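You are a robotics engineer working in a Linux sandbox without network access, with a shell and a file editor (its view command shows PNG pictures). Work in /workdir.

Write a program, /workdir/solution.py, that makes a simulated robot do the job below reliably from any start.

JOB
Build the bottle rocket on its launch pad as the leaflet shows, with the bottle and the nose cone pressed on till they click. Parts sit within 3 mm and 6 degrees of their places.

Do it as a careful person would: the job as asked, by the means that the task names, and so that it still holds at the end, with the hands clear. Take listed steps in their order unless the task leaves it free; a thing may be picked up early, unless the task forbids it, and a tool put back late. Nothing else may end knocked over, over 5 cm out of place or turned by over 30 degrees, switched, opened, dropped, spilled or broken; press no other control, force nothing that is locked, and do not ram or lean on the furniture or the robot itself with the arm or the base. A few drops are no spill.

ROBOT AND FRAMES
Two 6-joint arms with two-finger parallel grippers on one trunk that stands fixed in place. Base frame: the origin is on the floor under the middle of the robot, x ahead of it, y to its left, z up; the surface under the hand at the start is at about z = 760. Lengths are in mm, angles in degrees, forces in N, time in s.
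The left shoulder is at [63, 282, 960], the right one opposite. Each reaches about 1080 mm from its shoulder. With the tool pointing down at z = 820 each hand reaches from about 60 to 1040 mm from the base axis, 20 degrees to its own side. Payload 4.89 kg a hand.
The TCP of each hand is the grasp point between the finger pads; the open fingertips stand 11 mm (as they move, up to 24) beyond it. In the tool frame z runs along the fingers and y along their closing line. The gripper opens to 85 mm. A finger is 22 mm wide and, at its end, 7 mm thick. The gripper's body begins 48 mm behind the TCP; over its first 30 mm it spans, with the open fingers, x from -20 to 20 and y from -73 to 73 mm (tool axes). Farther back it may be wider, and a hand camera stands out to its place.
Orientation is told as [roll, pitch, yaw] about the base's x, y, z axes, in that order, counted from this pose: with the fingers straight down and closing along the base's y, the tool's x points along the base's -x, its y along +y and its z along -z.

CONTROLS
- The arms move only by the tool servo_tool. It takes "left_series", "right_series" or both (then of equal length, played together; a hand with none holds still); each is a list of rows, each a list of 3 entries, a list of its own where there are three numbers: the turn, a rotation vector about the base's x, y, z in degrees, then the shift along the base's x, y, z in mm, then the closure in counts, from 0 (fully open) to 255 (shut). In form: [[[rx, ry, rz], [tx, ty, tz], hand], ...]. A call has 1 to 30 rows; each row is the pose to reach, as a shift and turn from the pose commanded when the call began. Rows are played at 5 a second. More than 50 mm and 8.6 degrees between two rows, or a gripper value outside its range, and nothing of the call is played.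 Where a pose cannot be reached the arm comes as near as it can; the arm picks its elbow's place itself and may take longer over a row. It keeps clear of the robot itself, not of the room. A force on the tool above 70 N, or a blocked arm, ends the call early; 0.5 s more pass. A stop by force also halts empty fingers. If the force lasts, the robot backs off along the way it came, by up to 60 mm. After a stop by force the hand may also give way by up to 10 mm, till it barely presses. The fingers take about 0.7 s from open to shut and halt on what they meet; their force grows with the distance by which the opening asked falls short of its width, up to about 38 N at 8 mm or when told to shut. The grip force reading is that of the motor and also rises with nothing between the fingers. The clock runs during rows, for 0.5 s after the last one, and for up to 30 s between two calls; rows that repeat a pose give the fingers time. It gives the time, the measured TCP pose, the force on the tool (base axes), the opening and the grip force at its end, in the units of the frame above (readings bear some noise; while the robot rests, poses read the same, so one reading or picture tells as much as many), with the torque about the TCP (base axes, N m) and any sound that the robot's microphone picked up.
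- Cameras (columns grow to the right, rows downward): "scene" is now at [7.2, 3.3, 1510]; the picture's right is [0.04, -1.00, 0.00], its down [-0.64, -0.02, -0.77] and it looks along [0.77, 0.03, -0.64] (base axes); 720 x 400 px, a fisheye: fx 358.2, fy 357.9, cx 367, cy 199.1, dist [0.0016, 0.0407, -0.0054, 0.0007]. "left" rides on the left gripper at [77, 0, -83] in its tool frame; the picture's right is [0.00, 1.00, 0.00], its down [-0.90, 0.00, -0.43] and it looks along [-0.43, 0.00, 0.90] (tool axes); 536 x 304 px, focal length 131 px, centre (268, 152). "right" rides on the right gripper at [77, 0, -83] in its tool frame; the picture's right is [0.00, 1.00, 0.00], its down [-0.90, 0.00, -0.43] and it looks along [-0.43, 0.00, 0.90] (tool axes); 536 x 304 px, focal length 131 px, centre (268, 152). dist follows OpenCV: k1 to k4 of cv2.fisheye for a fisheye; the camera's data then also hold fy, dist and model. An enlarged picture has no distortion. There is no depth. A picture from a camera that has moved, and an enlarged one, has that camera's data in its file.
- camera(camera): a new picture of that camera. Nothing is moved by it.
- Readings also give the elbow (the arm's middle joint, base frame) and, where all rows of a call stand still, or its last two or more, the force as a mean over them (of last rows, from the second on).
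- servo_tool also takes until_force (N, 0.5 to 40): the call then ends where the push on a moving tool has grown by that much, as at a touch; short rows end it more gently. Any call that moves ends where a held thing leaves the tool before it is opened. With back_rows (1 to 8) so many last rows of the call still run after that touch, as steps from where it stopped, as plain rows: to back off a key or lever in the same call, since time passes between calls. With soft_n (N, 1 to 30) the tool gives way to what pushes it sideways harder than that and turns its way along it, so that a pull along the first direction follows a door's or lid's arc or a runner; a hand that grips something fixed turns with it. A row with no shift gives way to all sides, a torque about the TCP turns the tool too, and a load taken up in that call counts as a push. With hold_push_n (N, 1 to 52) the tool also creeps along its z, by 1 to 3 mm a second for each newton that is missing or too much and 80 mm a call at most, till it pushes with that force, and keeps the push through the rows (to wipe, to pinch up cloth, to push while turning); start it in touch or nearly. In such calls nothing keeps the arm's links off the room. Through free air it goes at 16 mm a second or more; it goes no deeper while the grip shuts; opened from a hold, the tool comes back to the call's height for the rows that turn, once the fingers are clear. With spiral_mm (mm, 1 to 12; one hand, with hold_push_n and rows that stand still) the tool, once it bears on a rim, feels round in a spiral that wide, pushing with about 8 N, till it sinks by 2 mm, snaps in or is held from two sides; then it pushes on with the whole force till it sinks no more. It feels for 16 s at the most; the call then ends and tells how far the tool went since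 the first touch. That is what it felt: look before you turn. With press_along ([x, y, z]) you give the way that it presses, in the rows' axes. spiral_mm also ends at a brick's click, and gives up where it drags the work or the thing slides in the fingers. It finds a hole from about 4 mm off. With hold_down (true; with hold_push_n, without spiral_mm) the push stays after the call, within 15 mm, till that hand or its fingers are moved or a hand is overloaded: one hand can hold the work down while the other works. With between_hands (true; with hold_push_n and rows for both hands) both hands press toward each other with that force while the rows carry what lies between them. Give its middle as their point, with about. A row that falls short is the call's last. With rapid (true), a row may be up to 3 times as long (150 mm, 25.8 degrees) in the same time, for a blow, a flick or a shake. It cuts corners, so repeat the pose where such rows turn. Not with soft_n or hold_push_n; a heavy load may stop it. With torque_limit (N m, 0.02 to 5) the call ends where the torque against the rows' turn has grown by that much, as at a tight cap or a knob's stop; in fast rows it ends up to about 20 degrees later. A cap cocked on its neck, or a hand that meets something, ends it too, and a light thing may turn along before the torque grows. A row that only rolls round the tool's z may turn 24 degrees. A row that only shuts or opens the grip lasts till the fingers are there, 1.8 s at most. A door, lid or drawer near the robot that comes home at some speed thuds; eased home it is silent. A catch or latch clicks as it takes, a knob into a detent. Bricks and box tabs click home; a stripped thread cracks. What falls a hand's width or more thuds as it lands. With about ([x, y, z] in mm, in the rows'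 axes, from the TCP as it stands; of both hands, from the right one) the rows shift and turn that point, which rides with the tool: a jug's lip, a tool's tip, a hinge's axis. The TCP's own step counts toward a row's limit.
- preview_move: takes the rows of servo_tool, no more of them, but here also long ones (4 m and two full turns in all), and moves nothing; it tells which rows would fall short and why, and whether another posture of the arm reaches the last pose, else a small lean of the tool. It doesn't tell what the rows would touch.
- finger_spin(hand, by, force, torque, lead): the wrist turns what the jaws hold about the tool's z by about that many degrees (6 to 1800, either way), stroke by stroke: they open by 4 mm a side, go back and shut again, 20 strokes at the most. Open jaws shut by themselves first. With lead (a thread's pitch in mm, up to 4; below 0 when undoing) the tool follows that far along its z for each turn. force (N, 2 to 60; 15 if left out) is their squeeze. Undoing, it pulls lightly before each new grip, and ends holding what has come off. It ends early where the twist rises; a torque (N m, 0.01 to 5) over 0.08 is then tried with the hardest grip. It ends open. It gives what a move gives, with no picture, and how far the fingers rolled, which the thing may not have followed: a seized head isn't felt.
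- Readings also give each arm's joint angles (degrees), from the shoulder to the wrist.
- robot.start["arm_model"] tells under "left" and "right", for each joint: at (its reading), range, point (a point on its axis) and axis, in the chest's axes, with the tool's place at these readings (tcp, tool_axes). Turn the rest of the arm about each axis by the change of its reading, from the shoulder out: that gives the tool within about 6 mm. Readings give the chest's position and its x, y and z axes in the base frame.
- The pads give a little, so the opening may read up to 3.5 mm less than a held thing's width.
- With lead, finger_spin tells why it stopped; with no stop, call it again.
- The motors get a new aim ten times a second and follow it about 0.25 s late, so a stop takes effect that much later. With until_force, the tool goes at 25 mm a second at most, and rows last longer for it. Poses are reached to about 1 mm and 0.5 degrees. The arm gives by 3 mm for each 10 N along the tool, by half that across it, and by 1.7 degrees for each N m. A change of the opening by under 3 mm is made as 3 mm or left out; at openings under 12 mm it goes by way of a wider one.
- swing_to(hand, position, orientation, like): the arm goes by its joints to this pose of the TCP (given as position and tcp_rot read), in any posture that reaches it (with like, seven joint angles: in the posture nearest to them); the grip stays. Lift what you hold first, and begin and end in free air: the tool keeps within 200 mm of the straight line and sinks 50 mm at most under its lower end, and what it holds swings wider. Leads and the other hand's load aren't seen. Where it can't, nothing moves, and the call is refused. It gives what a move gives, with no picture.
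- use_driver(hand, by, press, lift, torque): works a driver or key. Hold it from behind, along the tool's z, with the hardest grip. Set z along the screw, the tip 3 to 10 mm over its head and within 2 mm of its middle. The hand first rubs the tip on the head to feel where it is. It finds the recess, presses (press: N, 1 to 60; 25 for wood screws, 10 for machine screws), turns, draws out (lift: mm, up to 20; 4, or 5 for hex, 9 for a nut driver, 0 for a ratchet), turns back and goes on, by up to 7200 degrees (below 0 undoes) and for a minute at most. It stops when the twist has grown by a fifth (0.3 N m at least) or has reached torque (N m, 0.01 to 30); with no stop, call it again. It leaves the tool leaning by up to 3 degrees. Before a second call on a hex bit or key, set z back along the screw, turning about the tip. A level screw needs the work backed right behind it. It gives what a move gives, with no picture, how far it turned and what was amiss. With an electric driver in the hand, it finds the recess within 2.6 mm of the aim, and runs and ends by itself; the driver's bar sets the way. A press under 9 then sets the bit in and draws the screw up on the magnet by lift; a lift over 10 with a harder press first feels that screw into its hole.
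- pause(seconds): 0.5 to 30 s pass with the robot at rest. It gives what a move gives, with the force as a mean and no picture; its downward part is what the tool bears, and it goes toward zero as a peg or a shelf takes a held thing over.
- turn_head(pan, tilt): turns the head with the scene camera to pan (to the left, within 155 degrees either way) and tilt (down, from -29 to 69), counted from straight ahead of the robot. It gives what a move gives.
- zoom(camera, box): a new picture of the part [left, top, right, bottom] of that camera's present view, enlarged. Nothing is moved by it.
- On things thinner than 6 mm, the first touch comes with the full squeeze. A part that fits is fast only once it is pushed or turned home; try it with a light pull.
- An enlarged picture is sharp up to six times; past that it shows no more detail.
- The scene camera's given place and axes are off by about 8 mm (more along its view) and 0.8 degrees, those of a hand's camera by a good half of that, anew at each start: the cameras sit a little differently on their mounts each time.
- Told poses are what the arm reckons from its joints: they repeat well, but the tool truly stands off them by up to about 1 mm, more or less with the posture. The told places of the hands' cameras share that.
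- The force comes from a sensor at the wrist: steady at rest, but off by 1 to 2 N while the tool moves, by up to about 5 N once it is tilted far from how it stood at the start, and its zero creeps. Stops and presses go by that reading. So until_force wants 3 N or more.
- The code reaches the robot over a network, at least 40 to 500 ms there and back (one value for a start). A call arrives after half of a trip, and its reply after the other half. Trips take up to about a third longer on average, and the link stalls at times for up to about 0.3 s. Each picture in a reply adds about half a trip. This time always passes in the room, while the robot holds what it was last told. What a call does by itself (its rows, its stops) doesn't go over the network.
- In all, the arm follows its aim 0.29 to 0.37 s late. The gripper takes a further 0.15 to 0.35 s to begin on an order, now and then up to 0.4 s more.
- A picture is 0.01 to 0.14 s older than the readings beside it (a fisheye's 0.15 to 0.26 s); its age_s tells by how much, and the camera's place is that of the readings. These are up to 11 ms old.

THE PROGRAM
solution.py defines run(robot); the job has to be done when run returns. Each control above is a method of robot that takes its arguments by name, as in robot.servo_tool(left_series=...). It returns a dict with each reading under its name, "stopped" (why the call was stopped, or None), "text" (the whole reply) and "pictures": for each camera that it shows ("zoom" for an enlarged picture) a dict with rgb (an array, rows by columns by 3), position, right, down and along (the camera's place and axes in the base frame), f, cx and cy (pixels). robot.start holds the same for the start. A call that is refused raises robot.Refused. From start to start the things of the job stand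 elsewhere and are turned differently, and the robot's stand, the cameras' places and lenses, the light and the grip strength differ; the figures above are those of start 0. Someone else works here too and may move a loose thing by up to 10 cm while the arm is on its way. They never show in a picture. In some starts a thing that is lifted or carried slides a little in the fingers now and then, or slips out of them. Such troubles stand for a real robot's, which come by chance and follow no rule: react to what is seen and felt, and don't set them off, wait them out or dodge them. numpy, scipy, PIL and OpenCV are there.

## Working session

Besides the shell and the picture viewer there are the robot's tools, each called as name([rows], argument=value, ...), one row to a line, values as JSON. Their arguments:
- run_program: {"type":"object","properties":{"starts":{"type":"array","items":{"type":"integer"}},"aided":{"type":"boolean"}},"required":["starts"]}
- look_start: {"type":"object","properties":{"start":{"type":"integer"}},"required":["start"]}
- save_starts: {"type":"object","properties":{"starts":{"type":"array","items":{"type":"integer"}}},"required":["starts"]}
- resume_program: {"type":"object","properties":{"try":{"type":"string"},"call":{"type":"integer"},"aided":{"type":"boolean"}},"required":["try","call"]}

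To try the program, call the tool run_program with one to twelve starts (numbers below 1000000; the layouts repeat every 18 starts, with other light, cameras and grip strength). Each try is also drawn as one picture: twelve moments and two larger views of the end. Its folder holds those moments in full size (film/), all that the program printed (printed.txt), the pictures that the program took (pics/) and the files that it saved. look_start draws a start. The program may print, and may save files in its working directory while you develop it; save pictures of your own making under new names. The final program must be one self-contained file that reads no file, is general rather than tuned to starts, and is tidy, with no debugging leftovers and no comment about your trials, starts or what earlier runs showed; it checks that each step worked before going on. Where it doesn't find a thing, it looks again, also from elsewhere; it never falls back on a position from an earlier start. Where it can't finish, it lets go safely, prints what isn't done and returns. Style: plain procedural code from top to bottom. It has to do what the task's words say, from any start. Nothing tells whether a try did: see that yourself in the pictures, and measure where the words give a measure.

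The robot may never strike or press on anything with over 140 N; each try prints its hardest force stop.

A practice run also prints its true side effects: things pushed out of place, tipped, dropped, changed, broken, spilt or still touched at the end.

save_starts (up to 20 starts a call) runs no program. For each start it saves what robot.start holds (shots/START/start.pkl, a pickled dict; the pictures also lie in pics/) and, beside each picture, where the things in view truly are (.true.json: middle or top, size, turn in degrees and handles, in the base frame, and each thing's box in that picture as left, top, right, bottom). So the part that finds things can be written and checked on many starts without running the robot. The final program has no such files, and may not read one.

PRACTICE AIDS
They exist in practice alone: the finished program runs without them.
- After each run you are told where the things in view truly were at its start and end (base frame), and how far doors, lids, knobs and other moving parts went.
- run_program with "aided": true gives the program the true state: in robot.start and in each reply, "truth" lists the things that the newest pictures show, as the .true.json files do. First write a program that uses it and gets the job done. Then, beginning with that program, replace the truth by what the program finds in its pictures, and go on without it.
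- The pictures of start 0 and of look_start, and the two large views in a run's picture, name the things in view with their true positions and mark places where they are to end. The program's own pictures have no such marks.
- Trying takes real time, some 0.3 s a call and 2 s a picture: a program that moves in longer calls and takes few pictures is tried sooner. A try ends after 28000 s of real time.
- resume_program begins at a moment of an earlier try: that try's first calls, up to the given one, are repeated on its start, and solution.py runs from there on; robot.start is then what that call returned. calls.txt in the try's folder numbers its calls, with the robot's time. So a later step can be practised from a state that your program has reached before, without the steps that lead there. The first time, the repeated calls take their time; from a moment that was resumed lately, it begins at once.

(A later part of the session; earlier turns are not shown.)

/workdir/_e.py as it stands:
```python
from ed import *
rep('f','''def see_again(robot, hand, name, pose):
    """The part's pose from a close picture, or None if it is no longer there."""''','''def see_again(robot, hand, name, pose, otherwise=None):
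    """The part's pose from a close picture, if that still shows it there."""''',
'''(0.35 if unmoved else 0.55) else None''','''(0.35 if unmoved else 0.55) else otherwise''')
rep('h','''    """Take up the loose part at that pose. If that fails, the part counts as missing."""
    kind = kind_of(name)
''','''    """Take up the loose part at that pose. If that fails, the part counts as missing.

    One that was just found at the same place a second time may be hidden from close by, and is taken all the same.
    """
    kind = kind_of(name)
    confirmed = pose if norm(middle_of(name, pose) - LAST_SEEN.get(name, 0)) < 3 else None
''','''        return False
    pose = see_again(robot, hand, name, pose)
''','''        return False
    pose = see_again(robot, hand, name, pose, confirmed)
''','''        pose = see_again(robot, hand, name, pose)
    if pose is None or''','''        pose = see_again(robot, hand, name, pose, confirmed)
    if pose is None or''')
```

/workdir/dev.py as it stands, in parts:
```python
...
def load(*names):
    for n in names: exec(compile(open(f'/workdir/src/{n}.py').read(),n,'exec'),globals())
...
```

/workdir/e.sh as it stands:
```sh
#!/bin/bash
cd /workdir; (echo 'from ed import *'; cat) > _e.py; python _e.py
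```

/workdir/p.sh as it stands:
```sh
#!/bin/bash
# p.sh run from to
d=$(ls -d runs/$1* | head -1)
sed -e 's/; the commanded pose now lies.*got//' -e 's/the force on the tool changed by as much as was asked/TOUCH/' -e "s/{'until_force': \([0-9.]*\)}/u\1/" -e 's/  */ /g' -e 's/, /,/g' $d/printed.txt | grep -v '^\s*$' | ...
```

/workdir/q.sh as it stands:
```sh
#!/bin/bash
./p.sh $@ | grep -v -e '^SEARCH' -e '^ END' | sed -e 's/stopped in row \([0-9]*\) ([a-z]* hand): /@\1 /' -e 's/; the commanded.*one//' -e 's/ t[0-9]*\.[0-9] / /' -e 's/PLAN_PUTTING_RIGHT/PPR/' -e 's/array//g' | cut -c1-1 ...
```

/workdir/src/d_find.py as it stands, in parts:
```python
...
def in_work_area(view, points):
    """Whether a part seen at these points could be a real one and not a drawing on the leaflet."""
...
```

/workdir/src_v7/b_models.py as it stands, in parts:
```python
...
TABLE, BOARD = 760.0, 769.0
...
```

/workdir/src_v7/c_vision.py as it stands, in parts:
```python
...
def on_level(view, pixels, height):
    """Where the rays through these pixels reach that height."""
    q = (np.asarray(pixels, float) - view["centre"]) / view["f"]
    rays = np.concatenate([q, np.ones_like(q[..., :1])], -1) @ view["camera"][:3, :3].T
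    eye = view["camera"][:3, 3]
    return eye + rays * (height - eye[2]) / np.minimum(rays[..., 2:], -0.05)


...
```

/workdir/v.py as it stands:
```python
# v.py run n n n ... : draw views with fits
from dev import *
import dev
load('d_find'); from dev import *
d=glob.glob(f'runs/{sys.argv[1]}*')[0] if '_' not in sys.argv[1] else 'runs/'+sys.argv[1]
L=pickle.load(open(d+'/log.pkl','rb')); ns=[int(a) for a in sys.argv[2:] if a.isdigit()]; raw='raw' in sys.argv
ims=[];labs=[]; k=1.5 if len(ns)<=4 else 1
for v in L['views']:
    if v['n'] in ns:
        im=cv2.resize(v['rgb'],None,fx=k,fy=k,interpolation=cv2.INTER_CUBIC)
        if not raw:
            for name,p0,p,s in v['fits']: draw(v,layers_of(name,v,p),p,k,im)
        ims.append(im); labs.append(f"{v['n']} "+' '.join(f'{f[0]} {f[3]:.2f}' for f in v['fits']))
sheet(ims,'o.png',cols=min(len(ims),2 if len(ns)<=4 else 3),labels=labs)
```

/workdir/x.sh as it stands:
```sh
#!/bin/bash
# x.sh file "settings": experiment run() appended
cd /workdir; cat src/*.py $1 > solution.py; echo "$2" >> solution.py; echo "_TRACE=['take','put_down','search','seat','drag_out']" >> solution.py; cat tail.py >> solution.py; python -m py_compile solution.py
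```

```bash
cd /workdir && cp -r src src_v8a; f(){ echo "== $1"; ./q.sh 048_start$1 $2 $3 | grep -v "see#.*fin\|rest" | cut -c1-150; }; f 7 66 78; f 15 116 128; f 16 155 186; f 16 215 229; f 17 88 101
```

```text
== 7
 see#66 cone [776.8 -73.5 769.1 -0. 0. ] moved[ 3.9 -1.2 0.1] share 1.00 err[ 1.8 -0.5 0.1 0. ] tilt0
 #67 l n8 p[673.9,95.2,918.3] r[0.0,-17.1,-44.9] F[-0.2,0.2,0.1] w84.8/0 
 #69 l n14 p[674.2,123.0,917.7] r[0.0,-16.9,45.0] F[-0.7,-0.5,-0.7] w85.1/0 
 fallen#68 collar [678.9 109.3 786.5 -90. 90. ] ny0.71 share 0.93 err[ 1.4 -0.7 -0.5 -0. ] tilt90
PLAN_STEP left collar -> None
PPR left collar -> (([-4.9,4.9,29.8]),([ 0.5,-0.5,-0.6]),52.6)
 #71 l n5 p[674.2,123.0,917.6] r[0.0,-16.9,44.9] F[-0.7,-0.4,-0.8] w71.0/0 
 #72 l n9 p[603.2,109.2,848.2] r[0.1,-40.2,-0.1] F[-0.9,-1.1,0.5] w70.7/0 
 #73 l n5 u6 p[626.1,109.9,821.0] r[0.0,-39.6,-0.1] F[-1.7,0.0,0.4] w70.7/0 
 see#74 collar [678.5 109.7 787. -89.6 90.2] moved[-0.4 0.4 0.6] share 0.37 err[ 1. -0.4 -0.1 0.4] tilt90
 #75 l n2 p[627.2,108.7,820.1] r[0.0,-40.1,0.4] F[-1.2,-0.7,0.2] w70.7/0 
 #76 l n8 u5 p[648.3,109.7,793.1] r[0.1,-40.5,-0.1] F[-1.5,-1.5,0.9] w70.7/0 
 see#77 collar [678.6 109.6 787. -89.6 90.3] moved[ 0. -0.1 -0. ] share 0.22 err[ 1.1 -0.4 -0.1 0.4] tilt90
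 #78 l n7 p[609.6,109.9,838.7] r[0.1,-40.5,-0.1] F[-1.5,-0.8,0.2] w71.0/0 
TAKE left collar 52.6 -> False
== 15
 #116 l n20 p[525.1,102.3,1037.3] r[-0.1,-15.1,0.1] F[-0.2,1.4,1.1] w85.3/0 
 #120 l n8 p[564.4,97.0,926.1] r[0.1,-17.1,-45.2] F[0.4,0.9,1.8] w85.3/0 
 #122 l n14 p[563.9,123.4,925.6] r[0.1,-16.8,44.8] F[-0.2,1.3,0.4] w85.3/0 
 fallen#121 collar [551. 110.5 760. 29.9 0. ] ny0.00 share 0.85 err[-1. 0.5 0.5 -0.1] tilt0
PLAN_STEP left collar -> (([ 0.,0.,36.]),0)
 #124 l n5 p[564.0,123.4,925.7] r[0.1,-16.8,45.2] F[0.1,0.7,0.5] w77.2/0 
 #125 l n17 p[551.2,110.6,866.7] r[0.0,0.0,-60.2] F[-0.3,0.2,0.8] w77.2/0 
 #126 l n5 u6 p[551.2,110.6,832.3] r[0.0,0.0,-60.1] F[-0.2,0.6,0.4] w77.2/0 
 see#127 collar [552.5 111.2 760. 30. 0. ] moved[1.5 0.7 0. ] share 0.00 err[ 2.5 -93.8 0.5 -2. ] tilt0
 #128 l n7 p[551.0,110.8,892.3] r[0.0,-0.1,-60.1] F[-0.2,0.8,0.4] w77.2/0 
TAKE left collar 58.7 -> False
== 16
 see#155 collar [900.8 355.6 786.5 163. 90.2] moved[-0.8 -0.1 0.2] share 0.57 err[ 0.1 0.1 -0.6 0. ] tilt90
 #156 l n2 p[893.8,332.5,829.5] r[-0.2,-0.3,72.9] F[0.2,-0.2,0.7] w71.3/0 
 #157 l n8 u5 p[893.9,332.5,795.6] r[-0.6,-0.4,73.0] F[-0.3,0.2,0.7] w71.3/0 
 see#158 collar [901. 354.9 786.8 162.9 90.2] moved[ 0.2 -0.6 0.4] share 0.59 err[ 0.3 -0.5 -0.3 -0.1] tilt90
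 #159 l n2 u5 p[893.9,332.5,795.6] r[-0.2,-0.3,72.5] F[-0.2,0.4,0.6] w71.3/0 
 #160 l n5 p[893.9,332.5,795.7] r[-0.2,-0.3,72.5] F[-0.4,0.2,0.7] w52.4/23 
 #161 l n6 p[893.7,332.7,820.7] r[-0.2,-0.3,72.4] F[0.2,0.0,-0.7] w52.4/24 
 #162 l n4 p[893.5,332.5,855.5] r[-0.2,-0.3,72.4] F[-0.2,0.3,-0.4] w52.4/24 
TAKE left collar 52.6 -> True
 #163 l n16 p[605.8,230.0,845.2] r[-0.3,0.0,0.1] F[0.4,0.2,0.3] w49.6/16 
 held#164 collar [632.8 230.4 816.1 94.8 94.5] moved[ 3. 0.4 -20.1] share 0.18 err[ 3.4 5.2 -7.7 4.8] tilt90
 #165 l n10 u4 p[605.9,229.7,813.5] r[-0.3,-0.5,0.1] F[0.4,0.4,1.7] w49.6/16 @9 TOUCH 
 #166 l n30 u3 p[605.8,229.7,813.5] r[-0.3,-0.4,0.1] F[0.3,0.6,1.2] w49.6/16 @4 TOUCH 
 #167 l n5 p[605.8,229.7,813.5] r[-0.3,-0.4,0.1] F[0.3,0.2,0.3] w67.6/0 
 #168 l n8 p[605.1,230.4,883.1] r[-0.3,-0.5,0.1] F[0.2,0.0,0.1] w67.6/0 
PUT_DOWN left -> None
 #169 l n5 p[605.1,230.3,883.1] r[-0.3,-0.5,0.1] F[0.1,0.2,-0.1] w85.3/0 
 #170 l n7 p[581.7,230.2,1038.0] r[0.0,-14.8,0.1] F[0.4,1.0,0.3] w85.3/0 
 #175 l n8 p[624.4,198.2,917.4] r[0.2,-16.9,-45.0] F[0.4,0.7,0.2] w85.3/0 
 #177 l n14 p[624.4,226.7,917.9] r[-0.3,-17.0,45.0] F[0.5,0.4,1.2] w85.3/0 
 fallen#176 collar [629.1 212.1 786.2 -92.4 90. ] ny0.70 share 0.71 err[ 0.7 -1. -0.8 -0.4] tilt90
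PLAN_STEP left collar -> None
PPR left collar -> (([ 4.9,4.9,29.8]),([-0.5,-0.5,-0.6]),52.6)
 #179 l n5 p[624.4,226.7,917.8] r[-0.3,-17.0,44.9] F[0.7,0.4,1.3] w71.3/0 
 #180 l n9 p[554.2,215.0,847.8] r[-0.3,-40.1,-2.0] F[1.8,2.6,0.7] w71.3/0 
 #181 l n5 u6 p[576.2,214.9,820.3] r[-0.3,-40.1,-2.5] F[1.1,2.8,0.5] w71.3/0 
 see#182 collar [629.2 212.6 786.8 -92.7 90.4] moved[0.1 0.5 0.5] share 0.41 err[ 0.8 -0.5 -0.4 -0.7] tilt90
 #183 l n2 p[577.7,214.2,819.1] r[-0.2,-40.5,-2.0] F[1.2,2.8,0.6] w71.3/0 
 #184 l n8 u5 p[599.4,214.6,794.0] r[-0.2,-40.6,-2.0] F[1.3,2.7,0.8] w71.3/0 
 see#185 collar [629.3 212.9 786.9 -93. 90.5] moved[0. 0.3 0.1] share 0.26 err[ 0.8 -0.2 -0.3 -1. ] tilt90
 #186 l n7 p[560.0,215.4,839.1] r[-0.3,-40.2,-1.9] F[1.6,2.7,0.2] w71.3/0 
TAKE left collar 52.6 -> False
== 16
 #215 l n17 p[577.9,275.4,1037.9] r[-0.2,-15.1,0.0] F[0.5,0.9,-0.2] w84.8/0 
 #221 l n8 p[612.8,217.5,934.3] r[0.3,-16.8,-45.1] F[0.3,0.4,0.0] w84.8/0 
 #223 l n14 p[612.2,244.7,934.5] r[-0.3,-17.2,45.3] F[0.3,0.4,0.5] w84.8/0 
 fallen#222 collar [602.4 229.6 760. 89.8 0. ] ny-0.00 share 0.66 err[ 0.4 -0.4 0.5 -0.2] tilt0
PLAN_STEP left collar -> (([ 0.,0.,36.]),0)
 #225 l n5 p[612.2,244.6,934.5] r[-0.2,-17.2,45.2] F[0.4,0.4,0.6] w76.9/0 
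 #226 l n8 p[602.3,229.4,867.7] r[-0.2,-0.1,-0.1] F[0.7,0.0,0.4] w76.9/0 
 #227 l n5 u6 p[602.4,229.3,831.7] r[0.2,0.4,-0.1] F[0.7,-0.1,0.4] w76.9/0 
 see#228 collar [604.1 229.6 760. 90. 0. ] moved[ 1.7 -0. 0. ] share 0.04 err[-12.9 -85.4 0.5 1. ] tilt0
 #229 l n7 p[602.7,229.2,891.7] r[0.2,0.4,-0.1] F[0.8,-0.4,-0.3] w76.9/0 
TAKE left collar 58.7 -> False
== 17
 #90 l n8 p[956.6,112.0,916.9] r[-0.3,-17.1,-45.1] F[-0.5,0.0,0.2] w85.2/0 
 #92 l n15 p[935.0,118.0,919.1] r[0.2,-29.0,45.2] F[1.2,-0.2,-1.3] w85.2/0 
 fallen#91 collar [971.7 124.1 786.5 -92.4 90.1] ny0.70 share 0.79 err[ 0.2 1. -0.5 0.6] tilt90
PLAN_STEP left collar -> None
PPR left collar -> (([-4.9,4.9,29.8]),([ 0.5,-0.5,-0.6]),52.6)
 #94 l n5 p[935.0,117.8,919.5] r[0.2,-29.0,45.1] F[0.6,-0.8,-1.3] w71.2/0 
 #95 l n9 p[897.0,127.5,847.7] r[0.2,-39.9,-2.4] F[0.0,-0.8,-0.6] w71.2/0 
 #96 l n5 u6 p[918.3,126.1,820.9] r[0.4,-40.1,-2.9] F[-0.1,-0.6,-0.9] w71.2/0 
 see#97 collar [971.2 123.8 786.5 -92.2 90.1] moved[-0.5 -0.3 0. ] share 0.42 err[-0.3 0.7 -0.5 0.8] tilt90
 #98 l n2 p[919.7,124.9,819.4] r[-0.2,-40.2,-2.1] F[-0.1,-0.7,-1.0] w71.2/0 
 #99 l n8 u5 p[941.3,125.4,793.5] r[-0.1,-40.1,-2.1] F[-0.5,-0.5,-1.2] w71.2/0 
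 see#100 collar [971.7 123.6 786.8 -92.1 90.2] moved[ 0.5 -0.2 0.2] share 0.28 err[ 0.2 0.5 -0.3 0.9] tilt90
 #101 l n7 p[902.4,127.2,839.3] r[0.3,-39.9,-2.4] F[0.3,-0.6,-1.9] w71.2/0 
TAKE left collar 52.6 -> False
```

```bash
cd /workdir && ./x.sh x8.py "TEST='cone'; TRIALS=3; SEED=2; TILT=14; BACK=(40,130); HIGH=(95,150)"
```

```text
(no output)
```

run_program(starts=[0,3,5,9,12,14], aided=true)

```text
start 0: the program ran to its end; ended at 109 s after 55 calls; force stops 0; side effects: none; picture: runs/049_start0/film.png
truly, at the start (base frame, mm): launch pad middle [871.0, 57.0, 802.0], turned -82.0 degrees; fin collar middle [811.0, 206.0, 791.0], turned 140.0 degrees; rocket fin middle [881.0, 324.0, 800.0], turned 5.0 degrees; rocket fin middle [884.0, 284.0, 800.0], turned 5.0 degrees; rocket fin middle [888.0, 244.0, 800.0], turned 5.0 degrees; rocket fin middle [891.0, 204.0, 800.0], turned 5.0 degrees; rocket bottle middle [839.0, -219.0, 794.0], turned 4.0 degrees; nose cone middle [828.0, -117.0, 805.0], turned -90.0 degrees; short bottle sleeve middle [825.0, 455.0, 804.0], turned -90.0 degrees; rocket first parts board middle [845.0, 260.0, 770.0], turned -85.0 degrees; tall bottle sleeve middle [825.0, 585.0, 817.0], turned -90.0 degrees; plain bank tube middle [955.0, 460.0, 810.0], turned -90.0 degrees; glue gun switch middle [865.0, -366.0, 846.0], turned to -12.0 degrees (shut -12.0, open 12.0)
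truly, at the end (base frame, mm): launch pad middle [871.0, 57.0, 802.0], turned -82.0 degrees; fin collar middle [811.0, 206.0, 791.0], turned 140.0 degrees; rocket fin middle [881.0, 324.0, 800.0], turned 5.0 degrees; rocket fin middle [884.0, 284.0, 800.0], turned 5.0 degrees; rocket fin middle [888.0, 244.0, 800.0], turned 5.0 degrees; rocket fin middle [891.0, 204.0, 800.0], turned 5.0 degrees; rocket bottle middle [839.0, -220.0, 794.0], turned 5.0 degrees; nose cone middle [964.0, -75.0, 806.0], turned 11.0 degrees; glue gun switch middle [865.0, -366.0, 846.0], turned to -12.0 degrees (shut -12.0, open 12.0); short bottle sleeve middle [825.0, 455.0, 804.0], turned -90.0 degrees; hot glue stick middle [865.0, -436.0, 865.0], turned 0.0 degrees; hot glue gun middle [865.0, -396.0, 815.0], turned 90.0 degrees; glue gun trigger middle [865.0, -405.0, 804.0], slid to -0.0 (shut 0.0, open 10.0); rocket first parts board middle [845.0, 260.0, 770.0], turned -85.0 degrees; tall bottle sleeve middle [825.0, 585.0, 817.0], turned -90.0 degrees; rocket second parts board middle [860.0, -155.0, 772.0], turned -90.0 degrees
truly, parts that move: glue gun switch turns from -12 (shut) to 12 (open) degrees: -12 at the start, -12 to -12 on the way, -12 at the end; glue gun trigger slides from 0 (shut) to 10 (open) mm: -0 at the start, -0 to -0 on the way, -0 at the end
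                                                                                                                                                                                                                                                                                                                                                                                                                                                                                                                                                                                                                                                                                                                                                                                                                                                                                                                                                                                                                                                                                                                                                                                                                                                                                                                                                                                                                                                                                                                                                                                                                                                                                                                                                                                                                                                                                                                                                                                                                                                                                                                                                                                                                                                                                                                                                                                                                                                                                                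                                                                 END ['pad'] 55 [ok1#30] [FAIL1#55]

start 3: the program ran to its end; ended at 227 s after 126 calls; force stops 0; side effects: rocket nose is still touched; picture: runs/049_start3/film.png
truly, at the start (base frame, mm): launch pad middle [819.0, -22.0, 802.0], turned -83.0 degrees; fin collar middle [772.0, 214.0, 791.0], turned -106.0 degrees; rocket fin middle [852.0, 215.0, 800.0], turned 0.0 degrees; rocket fin middle [852.0, 175.0, 800.0], turned 0.0 degrees; rocket fin middle [852.0, 135.0, 800.0], turned 0.0 degrees; rocket fin middle [852.0, 95.0, 800.0], turned 0.0 degrees; rocket bottle middle [866.0, -199.0, 794.0], turned 144.0 degrees; nose cone middle [776.0, -223.0, 805.0], turned -91.0 degrees; short bottle sleeve middle [775.0, 355.0, 804.0], turned -90.0 degrees; rocket first parts board middle [810.0, 155.0, 770.0], turned -90.0 degrees; tall bottle sleeve middle [775.0, 485.0, 817.0], turned -90.0 degrees; rocket second parts board middle [807.0, -261.0, 772.0], turned -91.0 degrees
truly, at the end (base frame, mm): launch pad middle [819.0, -22.0, 802.0], turned -83.0 degrees; fin collar middle [772.0, 214.0, 791.0], turned -106.0 degrees; rocket fin middle [852.0, 215.0, 800.0], turned 0.0 degrees; rocket fin middle [852.0, 175.0, 800.0], turned 0.0 degrees; rocket fin middle [852.0, 135.0, 800.0], turned 0.0 degrees; rocket fin middle [852.0, 95.0, 800.0], turned 0.0 degrees; rocket bottle middle [867.0, -201.0, 794.0], turned 147.0 degrees; nose cone middle [769.0, -185.0, 855.0], turned 169.0 degrees; rocket second parts board middle [807.0, -262.0, 772.0], turned -91.0 degrees; leaflet middle [1020.0, -90.0, 893.0], turned -90.0 degrees; glue gun switch middle [815.0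, -466.0, 846.0], turned to -12.0 degrees (shut -12.0, open 12.0); coin middle [958.0, -395.0, 765.0], turned 110.0 degrees; coin middle [985.0, -379.0, 765.0], turned 60.0 degrees; coin middle [958.0, -426.0, 765.0], turned 160.0 degrees; glue gun trigger middle [815.0, -505.0, 804.0], slid to -0.0 (shut 0.0, open 10.0); coin dish middle [985.0, -410.0, 768.0], turned -90.0 degrees
truly, parts that move: glue gun switch turns from -12 (shut) to 12 (open) degrees: -12 at the start, -12 to -12 on the way, -12 at the end; glue gun trigger slides from 0 (shut) to 10 (open) mm: -0 at the start, -0 to -0 on the way, -0 at the end
                                                                                                                                                                                                                                                                                                                                                                                                                                                                                                                                                                                                                                                                                                                                                                                                                                                                                                                                                                                                                                                                                                                                                                                                                                                                                                                                                                                                                                                                                                                                                                                                                                                                                                                                                                                                                                      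                                                                                                                                                                                                                                                                                                                                                                                                                                                                                                                                                                                                                                                                                                        END ['pad'] 126 [ok1#31] [ok2#80] [ok1#103] [ok1#126]

start 5: the program ran to its end; ended at 217 s after 129 calls; force stops 0; side effects: rocket nose is still touched; picture: runs/049_start5/film.png
truly, at the start (base frame, mm): launch pad middle [779.0, 99.0, 802.0], turned -94.0 degrees; fin collar middle [717.0, 305.0, 791.0], turned -90.0 degrees; rocket fin middle [802.0, 365.0, 800.0], turned 0.0 degrees; rocket fin middle [802.0, 325.0, 800.0], turned 0.0 degrees; rocket fin middle [802.0, 285.0, 800.0], turned 0.0 degrees; rocket fin middle [802.0, 245.0, 800.0], turned 0.0 degrees; rocket bottle middle [795.0, -147.0, 842.0], turned -90.0 degrees; nose cone middle [728.0, -67.0, 805.0], turned -90.0 degrees; short bottle sleeve middle [725.0, 505.0, 804.0], turned -90.0 degrees; rocket first parts board middle [760.0, 305.0, 770.0], turned -90.0 degrees; tall bottle sleeve middle [725.0, 635.0, 817.0], turned -90.0 degrees; glue gun switch middle [765.0, -316.0, 846.0], turned to -12.0 degrees (shut -12.0, open 12.0); plain bank tube middle [855.0, 510.0, 810.0], turned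 -90.0 degrees; rocket second parts board middle [760.0, -105.0, 772.0], turned -90.0 degrees; hot glue stick middle [765.0, -386.0, 865.0], turned 0.0 degrees; hot glue gun middle [765.0, -346.0, 815.0], turned 90.0 degrees
truly, at the end (base frame, mm): launch pad middle [779.0, 99.0, 802.0], turned -94.0 degrees; fin collar middle [717.0, 305.0, 791.0], turned -90.0 degrees; rocket fin middle [802.0, 365.0, 800.0], turned 0.0 degrees; rocket fin middle [802.0, 325.0, 800.0], turned 0.0 degrees; rocket fin middle [802.0, 285.0, 800.0], turned 0.0 degrees; rocket fin middle [802.0, 245.0, 800.0], turned 0.0 degrees; rocket bottle middle [795.0, -147.0, 842.0], turned -90.0 degrees; nose cone middle [599.0, -109.0, 847.0], turned 90.0 degrees; rocket second parts board middle [760.0, -105.0, 772.0], turned -90.0 degrees; glue gun switch middle [765.0, -316.0, 846.0], turned to -12.0 degrees (shut -12.0, open 12.0); glue gun trigger middle [765.0, -355.0, 804.0], slid to -0.0 (shut 0.0, open 10.0); hot glue gun middle [765.0, -346.0, 815.0], turned 90.0 degrees; short bottle sleeve middle [725.0, 505.0, 804.0], turned -90.0 degrees; coin middle [908.0, -245.0, 765.0], turned 110.0 degrees; rocket first parts board middle [760.0, 305.0, 770.0], turned -90.0 degrees; coin middle [908.0, -276.0, 765.0], turned 160.0 degrees
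truly, parts that move: glue gun switch turns from -12 (shut) to 12 (open) degrees: -12 at the start, -12 to -12 on the way, -12 at the end; glue gun trigger slides from 0 (shut) to 10 (open) mm: -0 at the start, -0 to -0 on the way, -0 at the end
                                                                                                                                                                                                                                                                                                                                                                                                                                                                                                                                                                                                                                                                                                                                                                                                                                                                                                                                                                                                                                                                                                                                                                                                                                                                                                                                                                                                                                                                                                                                                                                                                                                                                                                                                                                                                                                                                                                                                                                                                                                                                                                                                                                                                                        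                                                                                                                                                                                                                                                                                               END ['pad'] 129 [ok1#31] thud#33 [ok1#57] [ok1#82] [ok2#129]

start 9: the program ran to its end; ended at 232 s after 123 calls; force stops 0; side effects: rocket nose is still touched; picture: runs/049_start9/film.png
truly, at the start (base frame, mm): launch pad middle [810.0, 50.0, 802.0], turned -90.0 degrees; fin collar middle [765.0, 187.0, 791.0], turned -59.0 degrees; rocket fin middle [850.0, 329.0, 800.0], turned -1.0 degrees; rocket fin middle [849.0, 289.0, 800.0], turned -1.0 degrees; rocket fin middle [848.0, 249.0, 800.0], turned -1.0 degrees; rocket fin middle [847.0, 209.0, 800.0], turned -1.0 degrees; rocket bottle middle [857.0, -105.0, 794.0], turned -119.0 degrees; nose cone middle [778.0, -117.0, 805.0], turned -90.0 degrees; short bottle sleeve middle [775.0, 455.0, 804.0], turned -90.0 degrees; rocket second parts board middle [810.0, -155.0, 772.0], turned -90.0 degrees; glue gun switch middle [815.0, -366.0, 846.0], turned to -12.0 degrees (shut -12.0, open 12.0); rocket first parts board middle [807.0, 270.0, 770.0], turned -91.0 degrees; hot glue stick middle [815.0, -436.0, 865.0], turned 0.0 degrees; tall bottle sleeve middle [775.0, 585.0, 817.0], turned -90.0 degrees; hot glue gun middle [815.0, -396.0, 815.0], turned 90.0 degrees; plain bank tube middle [905.0, 460.0, 810.0], turned -90.0 degrees
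truly, at the end (base frame, mm): launch pad middle [810.0, 50.0, 802.0], turned -90.0 degrees; fin collar middle [765.0, 187.0, 791.0], turned -59.0 degrees; rocket fin middle [850.0, 329.0, 800.0], turned -1.0 degrees; rocket fin middle [849.0, 289.0, 800.0], turned -1.0 degrees; rocket fin middle [848.0, 249.0, 800.0], turned -1.0 degrees; rocket fin middle [847.0, 209.0, 800.0], turned -1.0 degrees; rocket bottle middle [849.0, -118.0, 794.0], turned -92.0 degrees; nose cone middle [650.0, -109.0, 846.0], turned -86.0 degrees; rocket second parts board middle [808.0, -153.0, 772.0], turned -90.0 degrees; glue gun switch middle [815.0, -366.0, 846.0], turned to -12.0 degrees (shut -12.0, open 12.0); glue gun trigger middle [815.0, -405.0, 804.0], slid to -0.0 (shut 0.0, open 10.0); hot glue gun middle [815.0, -396.0, 815.0], turned 90.0 degrees; short bottle sleeve middle [775.0, 455.0, 804.0], turned -90.0 degrees; coin middle [958.0, -295.0, 765.0], turned 110.0 degrees; hot glue stick middle [815.0, -436.0, 865.0], turned 0.0 degrees; leaflet middle [1020.0, 10.0, 893.0], turned -90.0 degrees
truly, parts that move: glue gun switch turns from -12 (shut) to 12 (open) degrees: -12 at the start, -12 to -12 on the way, -12 at the end; glue gun trigger slides from 0 (shut) to 10 (open) mm: -0 at the start, -0 to -0 on the way, -0 at the end
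                                                                                                                                                                                                                                                                                                                                                                                                                                                                                                                                                                                                                                                                                                                                                                                                                                                                                                                                                                                                                                                                                                                                                                                                                                                                                                                                                                                                                                                                                                                                                                                                                                                                                                                                                                                                                                                                                                                                                                                                                                                                                                                                                                                                                                                                                                                                                                                                                                                                                                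                                       END ['pad'] 123 [ok1#31] thud#33 [ok1#53] [ok1#76] [ok2#123]

start 12: the program ran to its end; ended at 260 s after 134 calls; force stops 0; side effects: rocket nose is still touched; picture: runs/049_start12/film.png
truly, at the start (base frame, mm): launch pad middle [849.0, -51.0, 802.0], turned -74.0 degrees; fin collar middle [818.0, 140.0, 791.0], turned -87.0 degrees; rocket fin middle [899.0, 205.0, 800.0], turned 3.0 degrees; rocket fin middle [901.0, 165.0, 800.0], turned 3.0 degrees; rocket fin middle [904.0, 125.0, 800.0], turned 3.0 degrees; rocket fin middle [906.0, 85.0, 800.0], turned 3.0 degrees; rocket bottle middle [920.0, -263.0, 795.0], turned 10.0 degrees; nose cone middle [830.0, -238.0, 805.0], turned -94.0 degrees; glue gun switch middle [865.0, -466.0, 846.0], turned to -12.0 degrees (shut -12.0, open 12.0); hot glue stick middle [865.0, -536.0, 865.0], turned 0.0 degrees; hot glue gun middle [865.0, -496.0, 815.0], turned 90.0 degrees; short bottle sleeve middle [825.0, 355.0, 804.0], turned -90.0 degrees; glue gun trigger middle [865.0, -505.0, 804.0], slid to -0.0 (shut 0.0, open 10.0); rocket second parts board middle [860.0, -278.0, 772.0], turned -94.0 degrees; rocket first parts board middle [861.0, 142.0, 770.0], turned -87.0 degrees; tall bottle sleeve middle [825.0, 485.0, 817.0], turned -90.0 degrees
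truly, at the end (base frame, mm): launch pad middle [849.0, -51.0, 802.0], turned -74.0 degrees; fin collar middle [818.0, 140.0, 791.0], turned -87.0 degrees; rocket fin middle [899.0, 205.0, 800.0], turned 3.0 degrees; rocket fin middle [901.0, 165.0, 800.0], turned 3.0 degrees; rocket fin middle [904.0, 125.0, 800.0], turned 3.0 degrees; rocket fin middle [906.0, 85.0, 800.0], turned 3.0 degrees; rocket bottle middle [920.0, -263.0, 795.0], turned 10.0 degrees; nose cone middle [800.0, -245.0, 865.0], turned -95.0 degrees; rocket second parts board middle [860.0, -278.0, 772.0], turned -94.0 degrees; glue gun switch middle [865.0, -466.0, 846.0], turned to -12.0 degrees (shut -12.0, open 12.0); coin middle [1008.0, -395.0, 765.0], turned 110.0 degrees; glue gun trigger middle [865.0, -505.0, 804.0], slid to -0.0 (shut 0.0, open 10.0); hot glue gun middle [865.0, -496.0, 815.0], turned 90.0 degrees; coin middle [1008.0, -426.0, 765.0], turned 160.0 degrees; hot glue stick middle [865.0, -536.0, 865.0], turned 0.0 degrees; coin dish middle [1035.0, -410.0, 768.0], turned -90.0 degrees
truly, parts that move: glue gun switch turns from -12 (shut) to 12 (open) degrees: -12 at the start, -12 to -12 on the way, -12 at the end; glue gun trigger slides from 0 (shut) to 10 (open) mm: -0 at the start, -0 to -0 on the way, -0 at the end
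                                                                                                                                                                                                                                                                                                                                                                                                                                                                                                                                                                                                                                                                                                                                                                                                                                                                                                                                                                                                                                                                                                                                                                                                                                                                                                                                                                                                                                                                                                                                                                                                                                                                                                                                                                                                                                                                                                                                                                                                                                                                                                                                                                                                                                                                                                                                                                                                                                                                                                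                                     END ['pad'] 134 take!#25 [ok2#44] [ok2#90] [ok1#112] [ok1#134]

start 14: the program ran to its end; ended at 224 s after 130 calls; force stops 0; side effects: rocket nose is still touched; picture: runs/049_start14/film.png
truly, at the start (base frame, mm): launch pad middle [772.0, -51.0, 802.0], turned -83.0 degrees; fin collar middle [762.0, 131.0, 791.0], turned 31.0 degrees; rocket fin middle [858.0, 196.0, 800.0], turned -10.0 degrees; rocket fin middle [851.0, 156.0, 800.0], turned -10.0 degrees; rocket fin middle [844.0, 117.0, 800.0], turned -10.0 degrees; rocket fin middle [837.0, 77.0, 800.0], turned -10.0 degrees; rocket bottle middle [859.0, -248.0, 794.0], turned -124.0 degrees; nose cone middle [775.0, -246.0, 805.0], turned -85.0 degrees; short bottle sleeve middle [775.0, 355.0, 804.0], turned -90.0 degrees; rocket first parts board middle [806.0, 144.0, 770.0], turned -100.0 degrees
truly, at the end (base frame, mm): launch pad middle [772.0, -51.0, 802.0], turned -83.0 degrees; fin collar middle [762.0, 131.0, 791.0], turned 31.0 degrees; rocket fin middle [858.0, 196.0, 800.0], turned -10.0 degrees; rocket fin middle [851.0, 156.0, 800.0], turned -10.0 degrees; rocket fin middle [844.0, 117.0, 800.0], turned -10.0 degrees; rocket fin middle [837.0, 77.0, 800.0], turned -10.0 degrees; rocket bottle middle [859.0, -248.0, 794.0], turned -124.0 degrees; nose cone middle [793.0, -140.0, 855.0], turned 42.0 degrees; rocket second parts board middle [810.0, -281.0, 772.0], turned -85.0 degrees; leaflet middle [1020.0, -90.0, 893.0], turned -90.0 degrees; rocket first parts board middle [806.0, 144.0, 770.0], turned -100.0 degrees; short bottle sleeve middle [775.0, 355.0, 804.0], turned -90.0 degrees; glue gun switch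 middle [815.0, -466.0, 846.0], turned to -12.0 degrees (shut -12.0, open 12.0); coin dish middle [985.0, -410.0, 768.0], turned -90.0 degrees; tall bottle sleeve middle [775.0, 485.0, 817.0], turned -90.0 degrees; hot glue gun middle [815.0, -496.0, 815.0], turned 90.0 degrees
truly, parts that move: glue gun switch turns from -12 (shut) to 12 (open) degrees: -12 at the start, -12 to -12 on the way, -12 at the end; glue gun trigger slides from 0 (shut) to 10 (open) mm: -0 at the start, -0 to -0 on the way, -0 at the end
                                                                                                                                                                                                                                                                                                                                                                                                                                                                                                                                                                                                                                                                                                                                                                                                                                                                                                                                                                                                                                                                                                                                                                                                                                                                                                                                                                                                                                                                                                                                                                                                                                                                                                                                                                                                                                                                                                                                                 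                                                                                                                                                                                                                                                                                                                                                                                                                                                                                                                                                                                             END ['pad'] 130 [ok1#32] [ok1#56] [ok2#108] [ok1#130]
```

```bash
cd /workdir && ./q.sh 049_start0 30 60 | cut -c1-150; python - <<'EOF'
import pickle
L=pickle.load(open('/workdir/runs/049_start0/log.pkl','rb')); print([v['n'] for v in L['views']][-12:], L['scene'])
EOF
```

```text
 #30 r n4 p[827.4,-116.6,857.3] r[0.0,-24.6,-74.6] F[-1.3,0.3,-0.1] w57.2/30 
TAKE right cone 57.1 -> True
 #31 r n15 p[897.6,-33.1,857.0] r[-3.4,-27.3,13.6] F[0.0,-1.0,-1.3] w57.2/30 
 #32 r n5 p[897.4,-33.1,856.9] r[-3.4,-27.3,13.6] F[0.0,-0.8,-1.7] w69.2/0 
 #33 r n0 {'seconds': 1.5} p[897.4,-33.1,856.9] r[-3.4,-27.3,13.6] F[-0.3,-1.2,-1.4] w69.2/0 
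DROPPED 0 [896.5 -32.9 862.8]
 #34 r n5 p[897.4,-33.1,856.9] r[-3.4,-27.3,13.6] F[-0.1,-0.7,-1.1] w85.2/0 
 #35 r n8 p[872.9,-32.8,1037.8] r[-0.1,-15.0,0.2] F[0.2,-0.6,-0.9] w85.2/0 
 see#37 bottle [ 836.8 -293.2 799.4 -99.8 92.1] moved[-0.2 -0.6 1. ] share 0.77 err[-3.6 0.2 2.7 0. ] tilt92
 #38 r n6 p[845.3,-72.9,1037.4] r[0.0,-15.1,-30.0] F[-0.6,0.3,-0.4] w85.2/0 
 #40 r n10 p[621.1,50.1,1037.3] r[0.0,-15.0,-0.2] F[0.5,-0.3,-1.1] w85.2/0 
 #42 r n15 p[520.3,-330.3,1000.1] r[0.0,0.1,0.4] F[0.2,0.5,-0.1] w85.2/0 
 #43 l n13 p[842.0,183.8,1036.9] r[0.0,-14.7,0.0] F[-0.2,0.1,-0.1] w85.2/0 
 #45 l n13 p[620.7,450.1,1038.2] r[-0.1,-15.2,-0.1] F[0.1,0.1,0.0] w85.2/0 
 #47 l n7 p[520.2,330.5,999.9] r[0.3,-0.1,0.1] F[-0.8,-0.2,0.5] w85.2/0 
 #48 r n5 p[621.8,-352.2,1037.6] r[0.5,-14.9,0.0] F[-0.5,-0.4,-0.6] w85.2/0 
 #50 r n16 p[845.0,37.8,1036.8] r[-0.4,-15.2,29.7] F[-0.2,-0.8,-1.3] w85.2/0 
 #52 r n18 p[519.8,-330.0,1000.6] r[0.3,0.0,0.2] F[0.1,0.5,-0.3] w85.2/0 
 #53 l n16 p[828.8,6.1,1026.6] r[0.0,-26.8,-29.9] F[0.4,-0.6,0.4] w85.2/0 
 #55 l n16 p[519.9,330.2,1000.7] r[-0.1,-0.1,0.0] F[-0.6,-0.7,-0.1] w85.2/0 
PLAN_STEP right cone -> None
. END ['pad'] 55 [ok1#30] [FAIL1#55]
[17, 23, 26, 36, 37, 39, 41, 44, 46, 49, 51, 54] {'mat': (np.float64(780.4420419195897), np.float64(-284.9087000404234), np.float64(383.9263934719784)), 'leaflet': (np.float64(972.4420419195897), np.float64(-197.9087000404234), np.float64(230.0912999595766))}
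```

```bash
cd /workdir && python v.py 049_start0 36 39 44 54 raw
```

```text
(no output)
```

View /workdir/o.png

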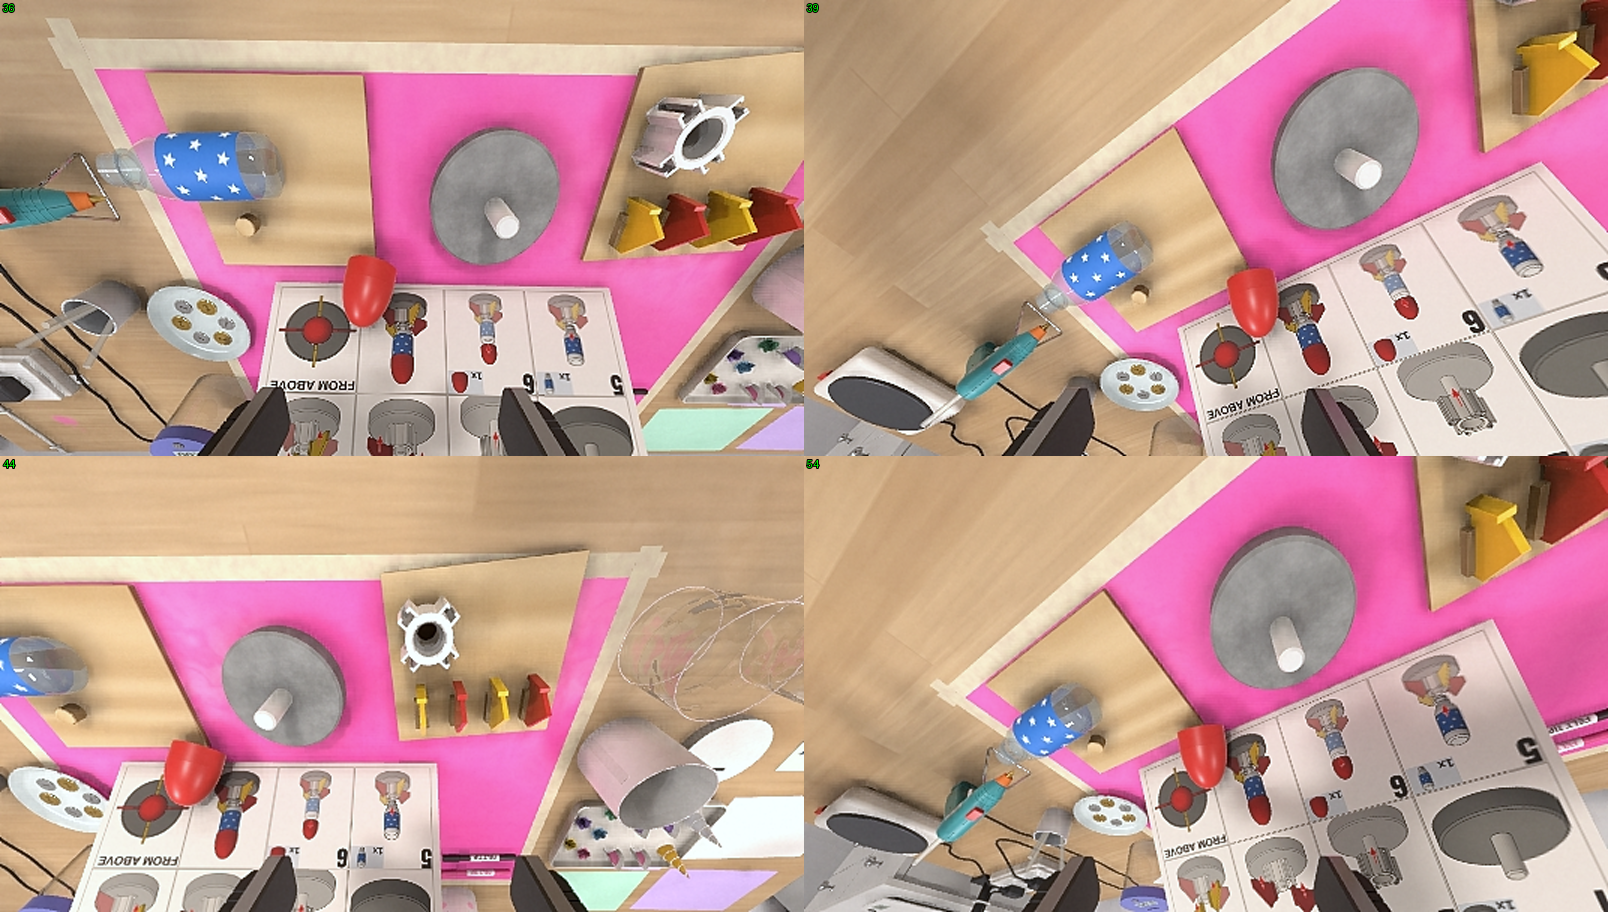

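```bash
cd /workdir && ./e.sh <<'EOF'
rep('d','''            if in_work_area(view, on_level(view, patch.mean(0), TABLE + 10))]''','''            if in_work_area(view, on_level(view, patch, TABLE + 10)).mean() > 0.2]''')
EOF
./x.sh x8.py "TEST='cone'; TRIALS=3; SEED=2; TILT=14; BACK=(40,130); HIGH=(95,150)"
```

```text
(no output)
```

run_program(starts=[0,17,7], aided=true)

```text
start 0: the program ran to its end; ended at 123 s after 65 calls; force stops 0; side effects: none; picture: runs/050_start0/film.png
truly, at the start (base frame, mm): launch pad middle [871.0, 57.0, 802.0], turned -82.0 degrees; fin collar middle [811.0, 206.0, 791.0], turned 140.0 degrees; rocket fin middle [881.0, 324.0, 800.0], turned 5.0 degrees; rocket fin middle [884.0, 284.0, 800.0], turned 5.0 degrees; rocket fin middle [888.0, 244.0, 800.0], turned 5.0 degrees; rocket fin middle [891.0, 204.0, 800.0], turned 5.0 degrees; rocket bottle middle [839.0, -219.0, 794.0], turned 4.0 degrees; nose cone middle [828.0, -117.0, 805.0], turned -90.0 degrees; short bottle sleeve middle [825.0, 455.0, 804.0], turned -90.0 degrees; rocket first parts board middle [845.0, 260.0, 770.0], turned -85.0 degrees; tall bottle sleeve middle [825.0, 585.0, 817.0], turned -90.0 degrees; plain bank tube middle [955.0, 460.0, 810.0], turned -90.0 degrees; glue gun switch middle [865.0, -366.0, 846.0], turned to -12.0 degrees (shut -12.0, open 12.0)
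truly, at the end (base frame, mm): launch pad middle [871.0, 57.0, 802.0], turned -82.0 degrees; fin collar middle [811.0, 206.0, 791.0], turned 140.0 degrees; rocket fin middle [881.0, 324.0, 800.0], turned 5.0 degrees; rocket fin middle [884.0, 284.0, 800.0], turned 5.0 degrees; rocket fin middle [888.0, 244.0, 800.0], turned 5.0 degrees; rocket fin middle [891.0, 204.0, 800.0], turned 5.0 degrees; rocket bottle middle [839.0, -226.0, 794.0], turned 5.0 degrees; nose cone middle [953.0, 11.0, 787.0], turned 10.0 degrees; glue gun switch middle [865.0, -366.0, 846.0], turned to -12.0 degrees (shut -12.0, open 12.0); short bottle sleeve middle [825.0, 455.0, 804.0], turned -90.0 degrees; hot glue gun middle [865.0, -396.0, 815.0], turned 90.0 degrees; glue gun trigger middle [865.0, -405.0, 804.0], slid to -0.0 (shut 0.0, open 10.0); rocket first parts board middle [845.0, 260.0, 770.0], turned -85.0 degrees; tall bottle sleeve middle [825.0, 585.0, 817.0], turned -90.0 degrees; rocket second parts board middle [860.0, -155.0, 772.0], turned -90.0 degrees
truly, parts that move: glue gun switch turns from -12 (shut) to 12 (open) degrees: -12 at the start, -12 to -12 on the way, -12 at the end; glue gun trigger slides from 0 (shut) to 10 (open) mm: -0 at the start, -0 to -0 on the way, -0 at the end
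                                                                                                                                                                                                                                                                                                                                                                                                                                                                                                                                                                                                                                                                                                                                                                                                                                                                                                                                                                                                                                                                                                                                                                                                                                                                                                                                                                                                                                                                                                                                                                                                                                                                                                                                                                                                                                                                                                                                                                                                                                                                                                                                                                                                                                                                                                                                                                                                                                                                                                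                                                        END ['pad'] 65 [ok1#30] [ok1#52] [FAIL1#65]

start 17: the program ran to its end; ended at 291 s after 150 calls; force stops 0; side effects: rocket nose is still touched; picture: runs/050_start17/film.png
truly, at the start (base frame, mm): launch pad middle [854.0, 35.0, 802.0], turned -107.0 degrees; fin collar middle [818.0, 284.0, 791.0], turned -164.0 degrees; rocket fin middle [898.0, 324.0, 800.0], turned 4.0 degrees; rocket fin middle [901.0, 284.0, 800.0], turned 4.0 degrees; rocket fin middle [903.0, 244.0, 800.0], turned 4.0 degrees; rocket fin middle [906.0, 204.0, 800.0], turned 4.0 degrees; rocket bottle middle [857.0, -222.0, 795.0], turned 81.0 degrees; nose cone middle [820.0, -122.0, 805.0], turned -86.0 degrees; glue gun switch middle [865.0, -366.0, 846.0], turned to -12.0 degrees (shut -12.0, open 12.0); short bottle sleeve middle [825.0, 455.0, 804.0], turned -90.0 degrees; hot glue stick middle [865.0, -436.0, 865.0], turned 0.0 degrees; rocket first parts board middle [860.0, 262.0, 770.0], turned -86.0 degrees; hot glue gun middle [865.0, -396.0, 815.0], turned 90.0 degrees; glue gun trigger middle [865.0, -405.0, 804.0], slid to -0.0 (shut 0.0, open 10.0); rocket second parts board middle [855.0, -158.0, 772.0], turned -86.0 degrees; tall bottle sleeve middle [825.0, 585.0, 817.0], turned -90.0 degrees
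truly, at the end (base frame, mm): launch pad middle [854.0, 35.0, 802.0], turned -107.0 degrees; fin collar middle [818.0, 284.0, 791.0], turned -164.0 degrees; rocket fin middle [898.0, 324.0, 800.0], turned 4.0 degrees; rocket fin middle [901.0, 284.0, 800.0], turned 4.0 degrees; rocket fin middle [903.0, 244.0, 800.0], turned 4.0 degrees; rocket fin middle [906.0, 204.0, 800.0], turned 4.0 degrees; rocket bottle middle [857.0, -222.0, 795.0], turned 81.0 degrees; nose cone middle [731.0, 19.0, 846.0], turned 87.0 degrees; rocket second parts board middle [855.0, -158.0, 772.0], turned -86.0 degrees; rocket first parts board middle [860.0, 262.0, 770.0], turned -86.0 degrees; leaflet middle [1070.0, 10.0, 893.0], turned -90.0 degrees; short bottle sleeve middle [825.0, 455.0, 804.0], turned -90.0 degrees; glue gun switch middle [865.0, -366.0, 846.0], turned to -12.0 degrees (shut -12.0, open 12.0); tall bottle sleeve middle [825.0, 585.0, 817.0], turned -90.0 degrees
truly, parts that move: glue gun switch turns from -12 (shut) to 12 (open) degrees: -12 at the start, -12 to -12 on the way, -12 at the end; glue gun trigger slides from 0 (shut) to 10 (open) mm: -0 at the start, -0 to -0 on the way, -0 at the end
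                                                                                                                                                                                                                                                                                                                                                                                                                                                                                                                                                                                                                                                                                                                                                                                                                                                                                                                                                                                                                                                                                                                                                                                                                                                                                                                                                                                                                                                                                                                                                                                                                                                                                                                                                                                                                                                                                                                                                                                                                                                                                                                                                                                                                                                                                                                                                                                                                                                                                                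                                     END ['pad'] 150 [ok1#32] [ok2#79] [ok2#128] thud#130 [ok1#150]

start 7: the program ran to its end; ended at 423 s after 201 calls; force stops 0; side effects: rocket nose is still touched; picture: runs/050_start7/film.png
truly, at the start (base frame, mm): launch pad middle [841.0, 86.0, 802.0], turned -91.0 degrees; fin collar middle [770.0, 368.0, 791.0], turned -174.0 degrees; rocket fin middle [853.0, 357.0, 800.0], turned -1.0 degrees; rocket fin middle [853.0, 317.0, 800.0], turned -1.0 degrees; rocket fin middle [852.0, 277.0, 800.0], turned -1.0 degrees; rocket fin middle [852.0, 237.0, 800.0], turned -1.0 degrees; rocket bottle middle [749.0, -160.0, 794.0], turned -143.0 degrees; nose cone middle [775.0, -73.0, 805.0], turned -90.0 degrees; short bottle sleeve middle [775.0, 505.0, 804.0], turned -90.0 degrees; tall bottle sleeve middle [775.0, 635.0, 817.0], turned -90.0 degrees; rocket first parts board middle [811.0, 298.0, 770.0], turned -91.0 degrees; rocket second parts board middle [807.0, -110.0, 772.0], turned -90.0 degrees; plain bank tube middle [905.0, 510.0, 810.0], turned -90.0 degrees; glue gun switch middle [815.0, -316.0, 846.0], turned to -12.0 degrees (shut -12.0, open 12.0); hot glue stick middle [815.0, -386.0, 865.0], turned 0.0 degrees; hot glue gun middle [815.0, -346.0, 815.0], turned 90.0 degrees
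truly, at the end (base frame, mm): launch pad middle [841.0, 86.0, 802.0], turned -91.0 degrees; fin collar middle [770.0, 368.0, 791.0], turned -174.0 degrees; rocket fin middle [853.0, 357.0, 800.0], turned -1.0 degrees; rocket fin middle [853.0, 317.0, 800.0], turned -1.0 degrees; rocket fin middle [852.0, 277.0, 800.0], turned -1.0 degrees; rocket fin middle [852.0, 237.0, 800.0], turned -1.0 degrees; rocket bottle middle [749.0, -160.0, 794.0], turned -143.0 degrees; nose cone middle [570.0, -78.0, 856.0], turned -135.0 degrees; rocket second parts board middle [807.0, -110.0, 772.0], turned -90.0 degrees; glue gun switch middle [815.0, -316.0, 846.0], turned to -12.0 degrees (shut -12.0, open 12.0); short bottle sleeve middle [775.0, 505.0, 804.0], turned -90.0 degrees; glue gun trigger middle [815.0, -355.0, 804.0], slid to -0.0 (shut 0.0, open 10.0); hot glue gun middle [815.0, -346.0, 815.0], turned 90.0 degrees; rocket first parts board middle [811.0, 298.0, 770.0], turned -91.0 degrees; hot glue stick middle [815.0, -386.0, 865.0], turned 0.0 degrees; tall bottle sleeve middle [775.0, 635.0, 817.0], turned -90.0 degrees
truly, parts that move: glue gun switch turns from -12 (shut) to 12 (open) degrees: -12 at the start, -12 to -12 on the way, -12 at the end; hot plate switch turns from -12 (shut) to 12 (open) degrees: -12 at the start, -12 to -12 on the way, -12 at the end; glue gun trigger slides from 0 (shut) to 10 (open) mm: -0 at the start, -0 to -0 on the way, -0 at the end
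                                                                                                                                                                                                                                                                                                                                                                                                                                                                                                                                                                                                                                                                                                                                                                                                                                                                                                                                                                                                                                                                                                                                                                                                                                                                                                                                                                                                                                                                                                                                                                                                                                                                                                                                                                                                                                                                                                                                                                                                                                                                                                                                                                                                                                                                                                                                                                                                                                                                                                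                                     END ['pad'] 201 [ok1#31] thud#33 [ok2#104] [ok2#152] [ok2#201]
```

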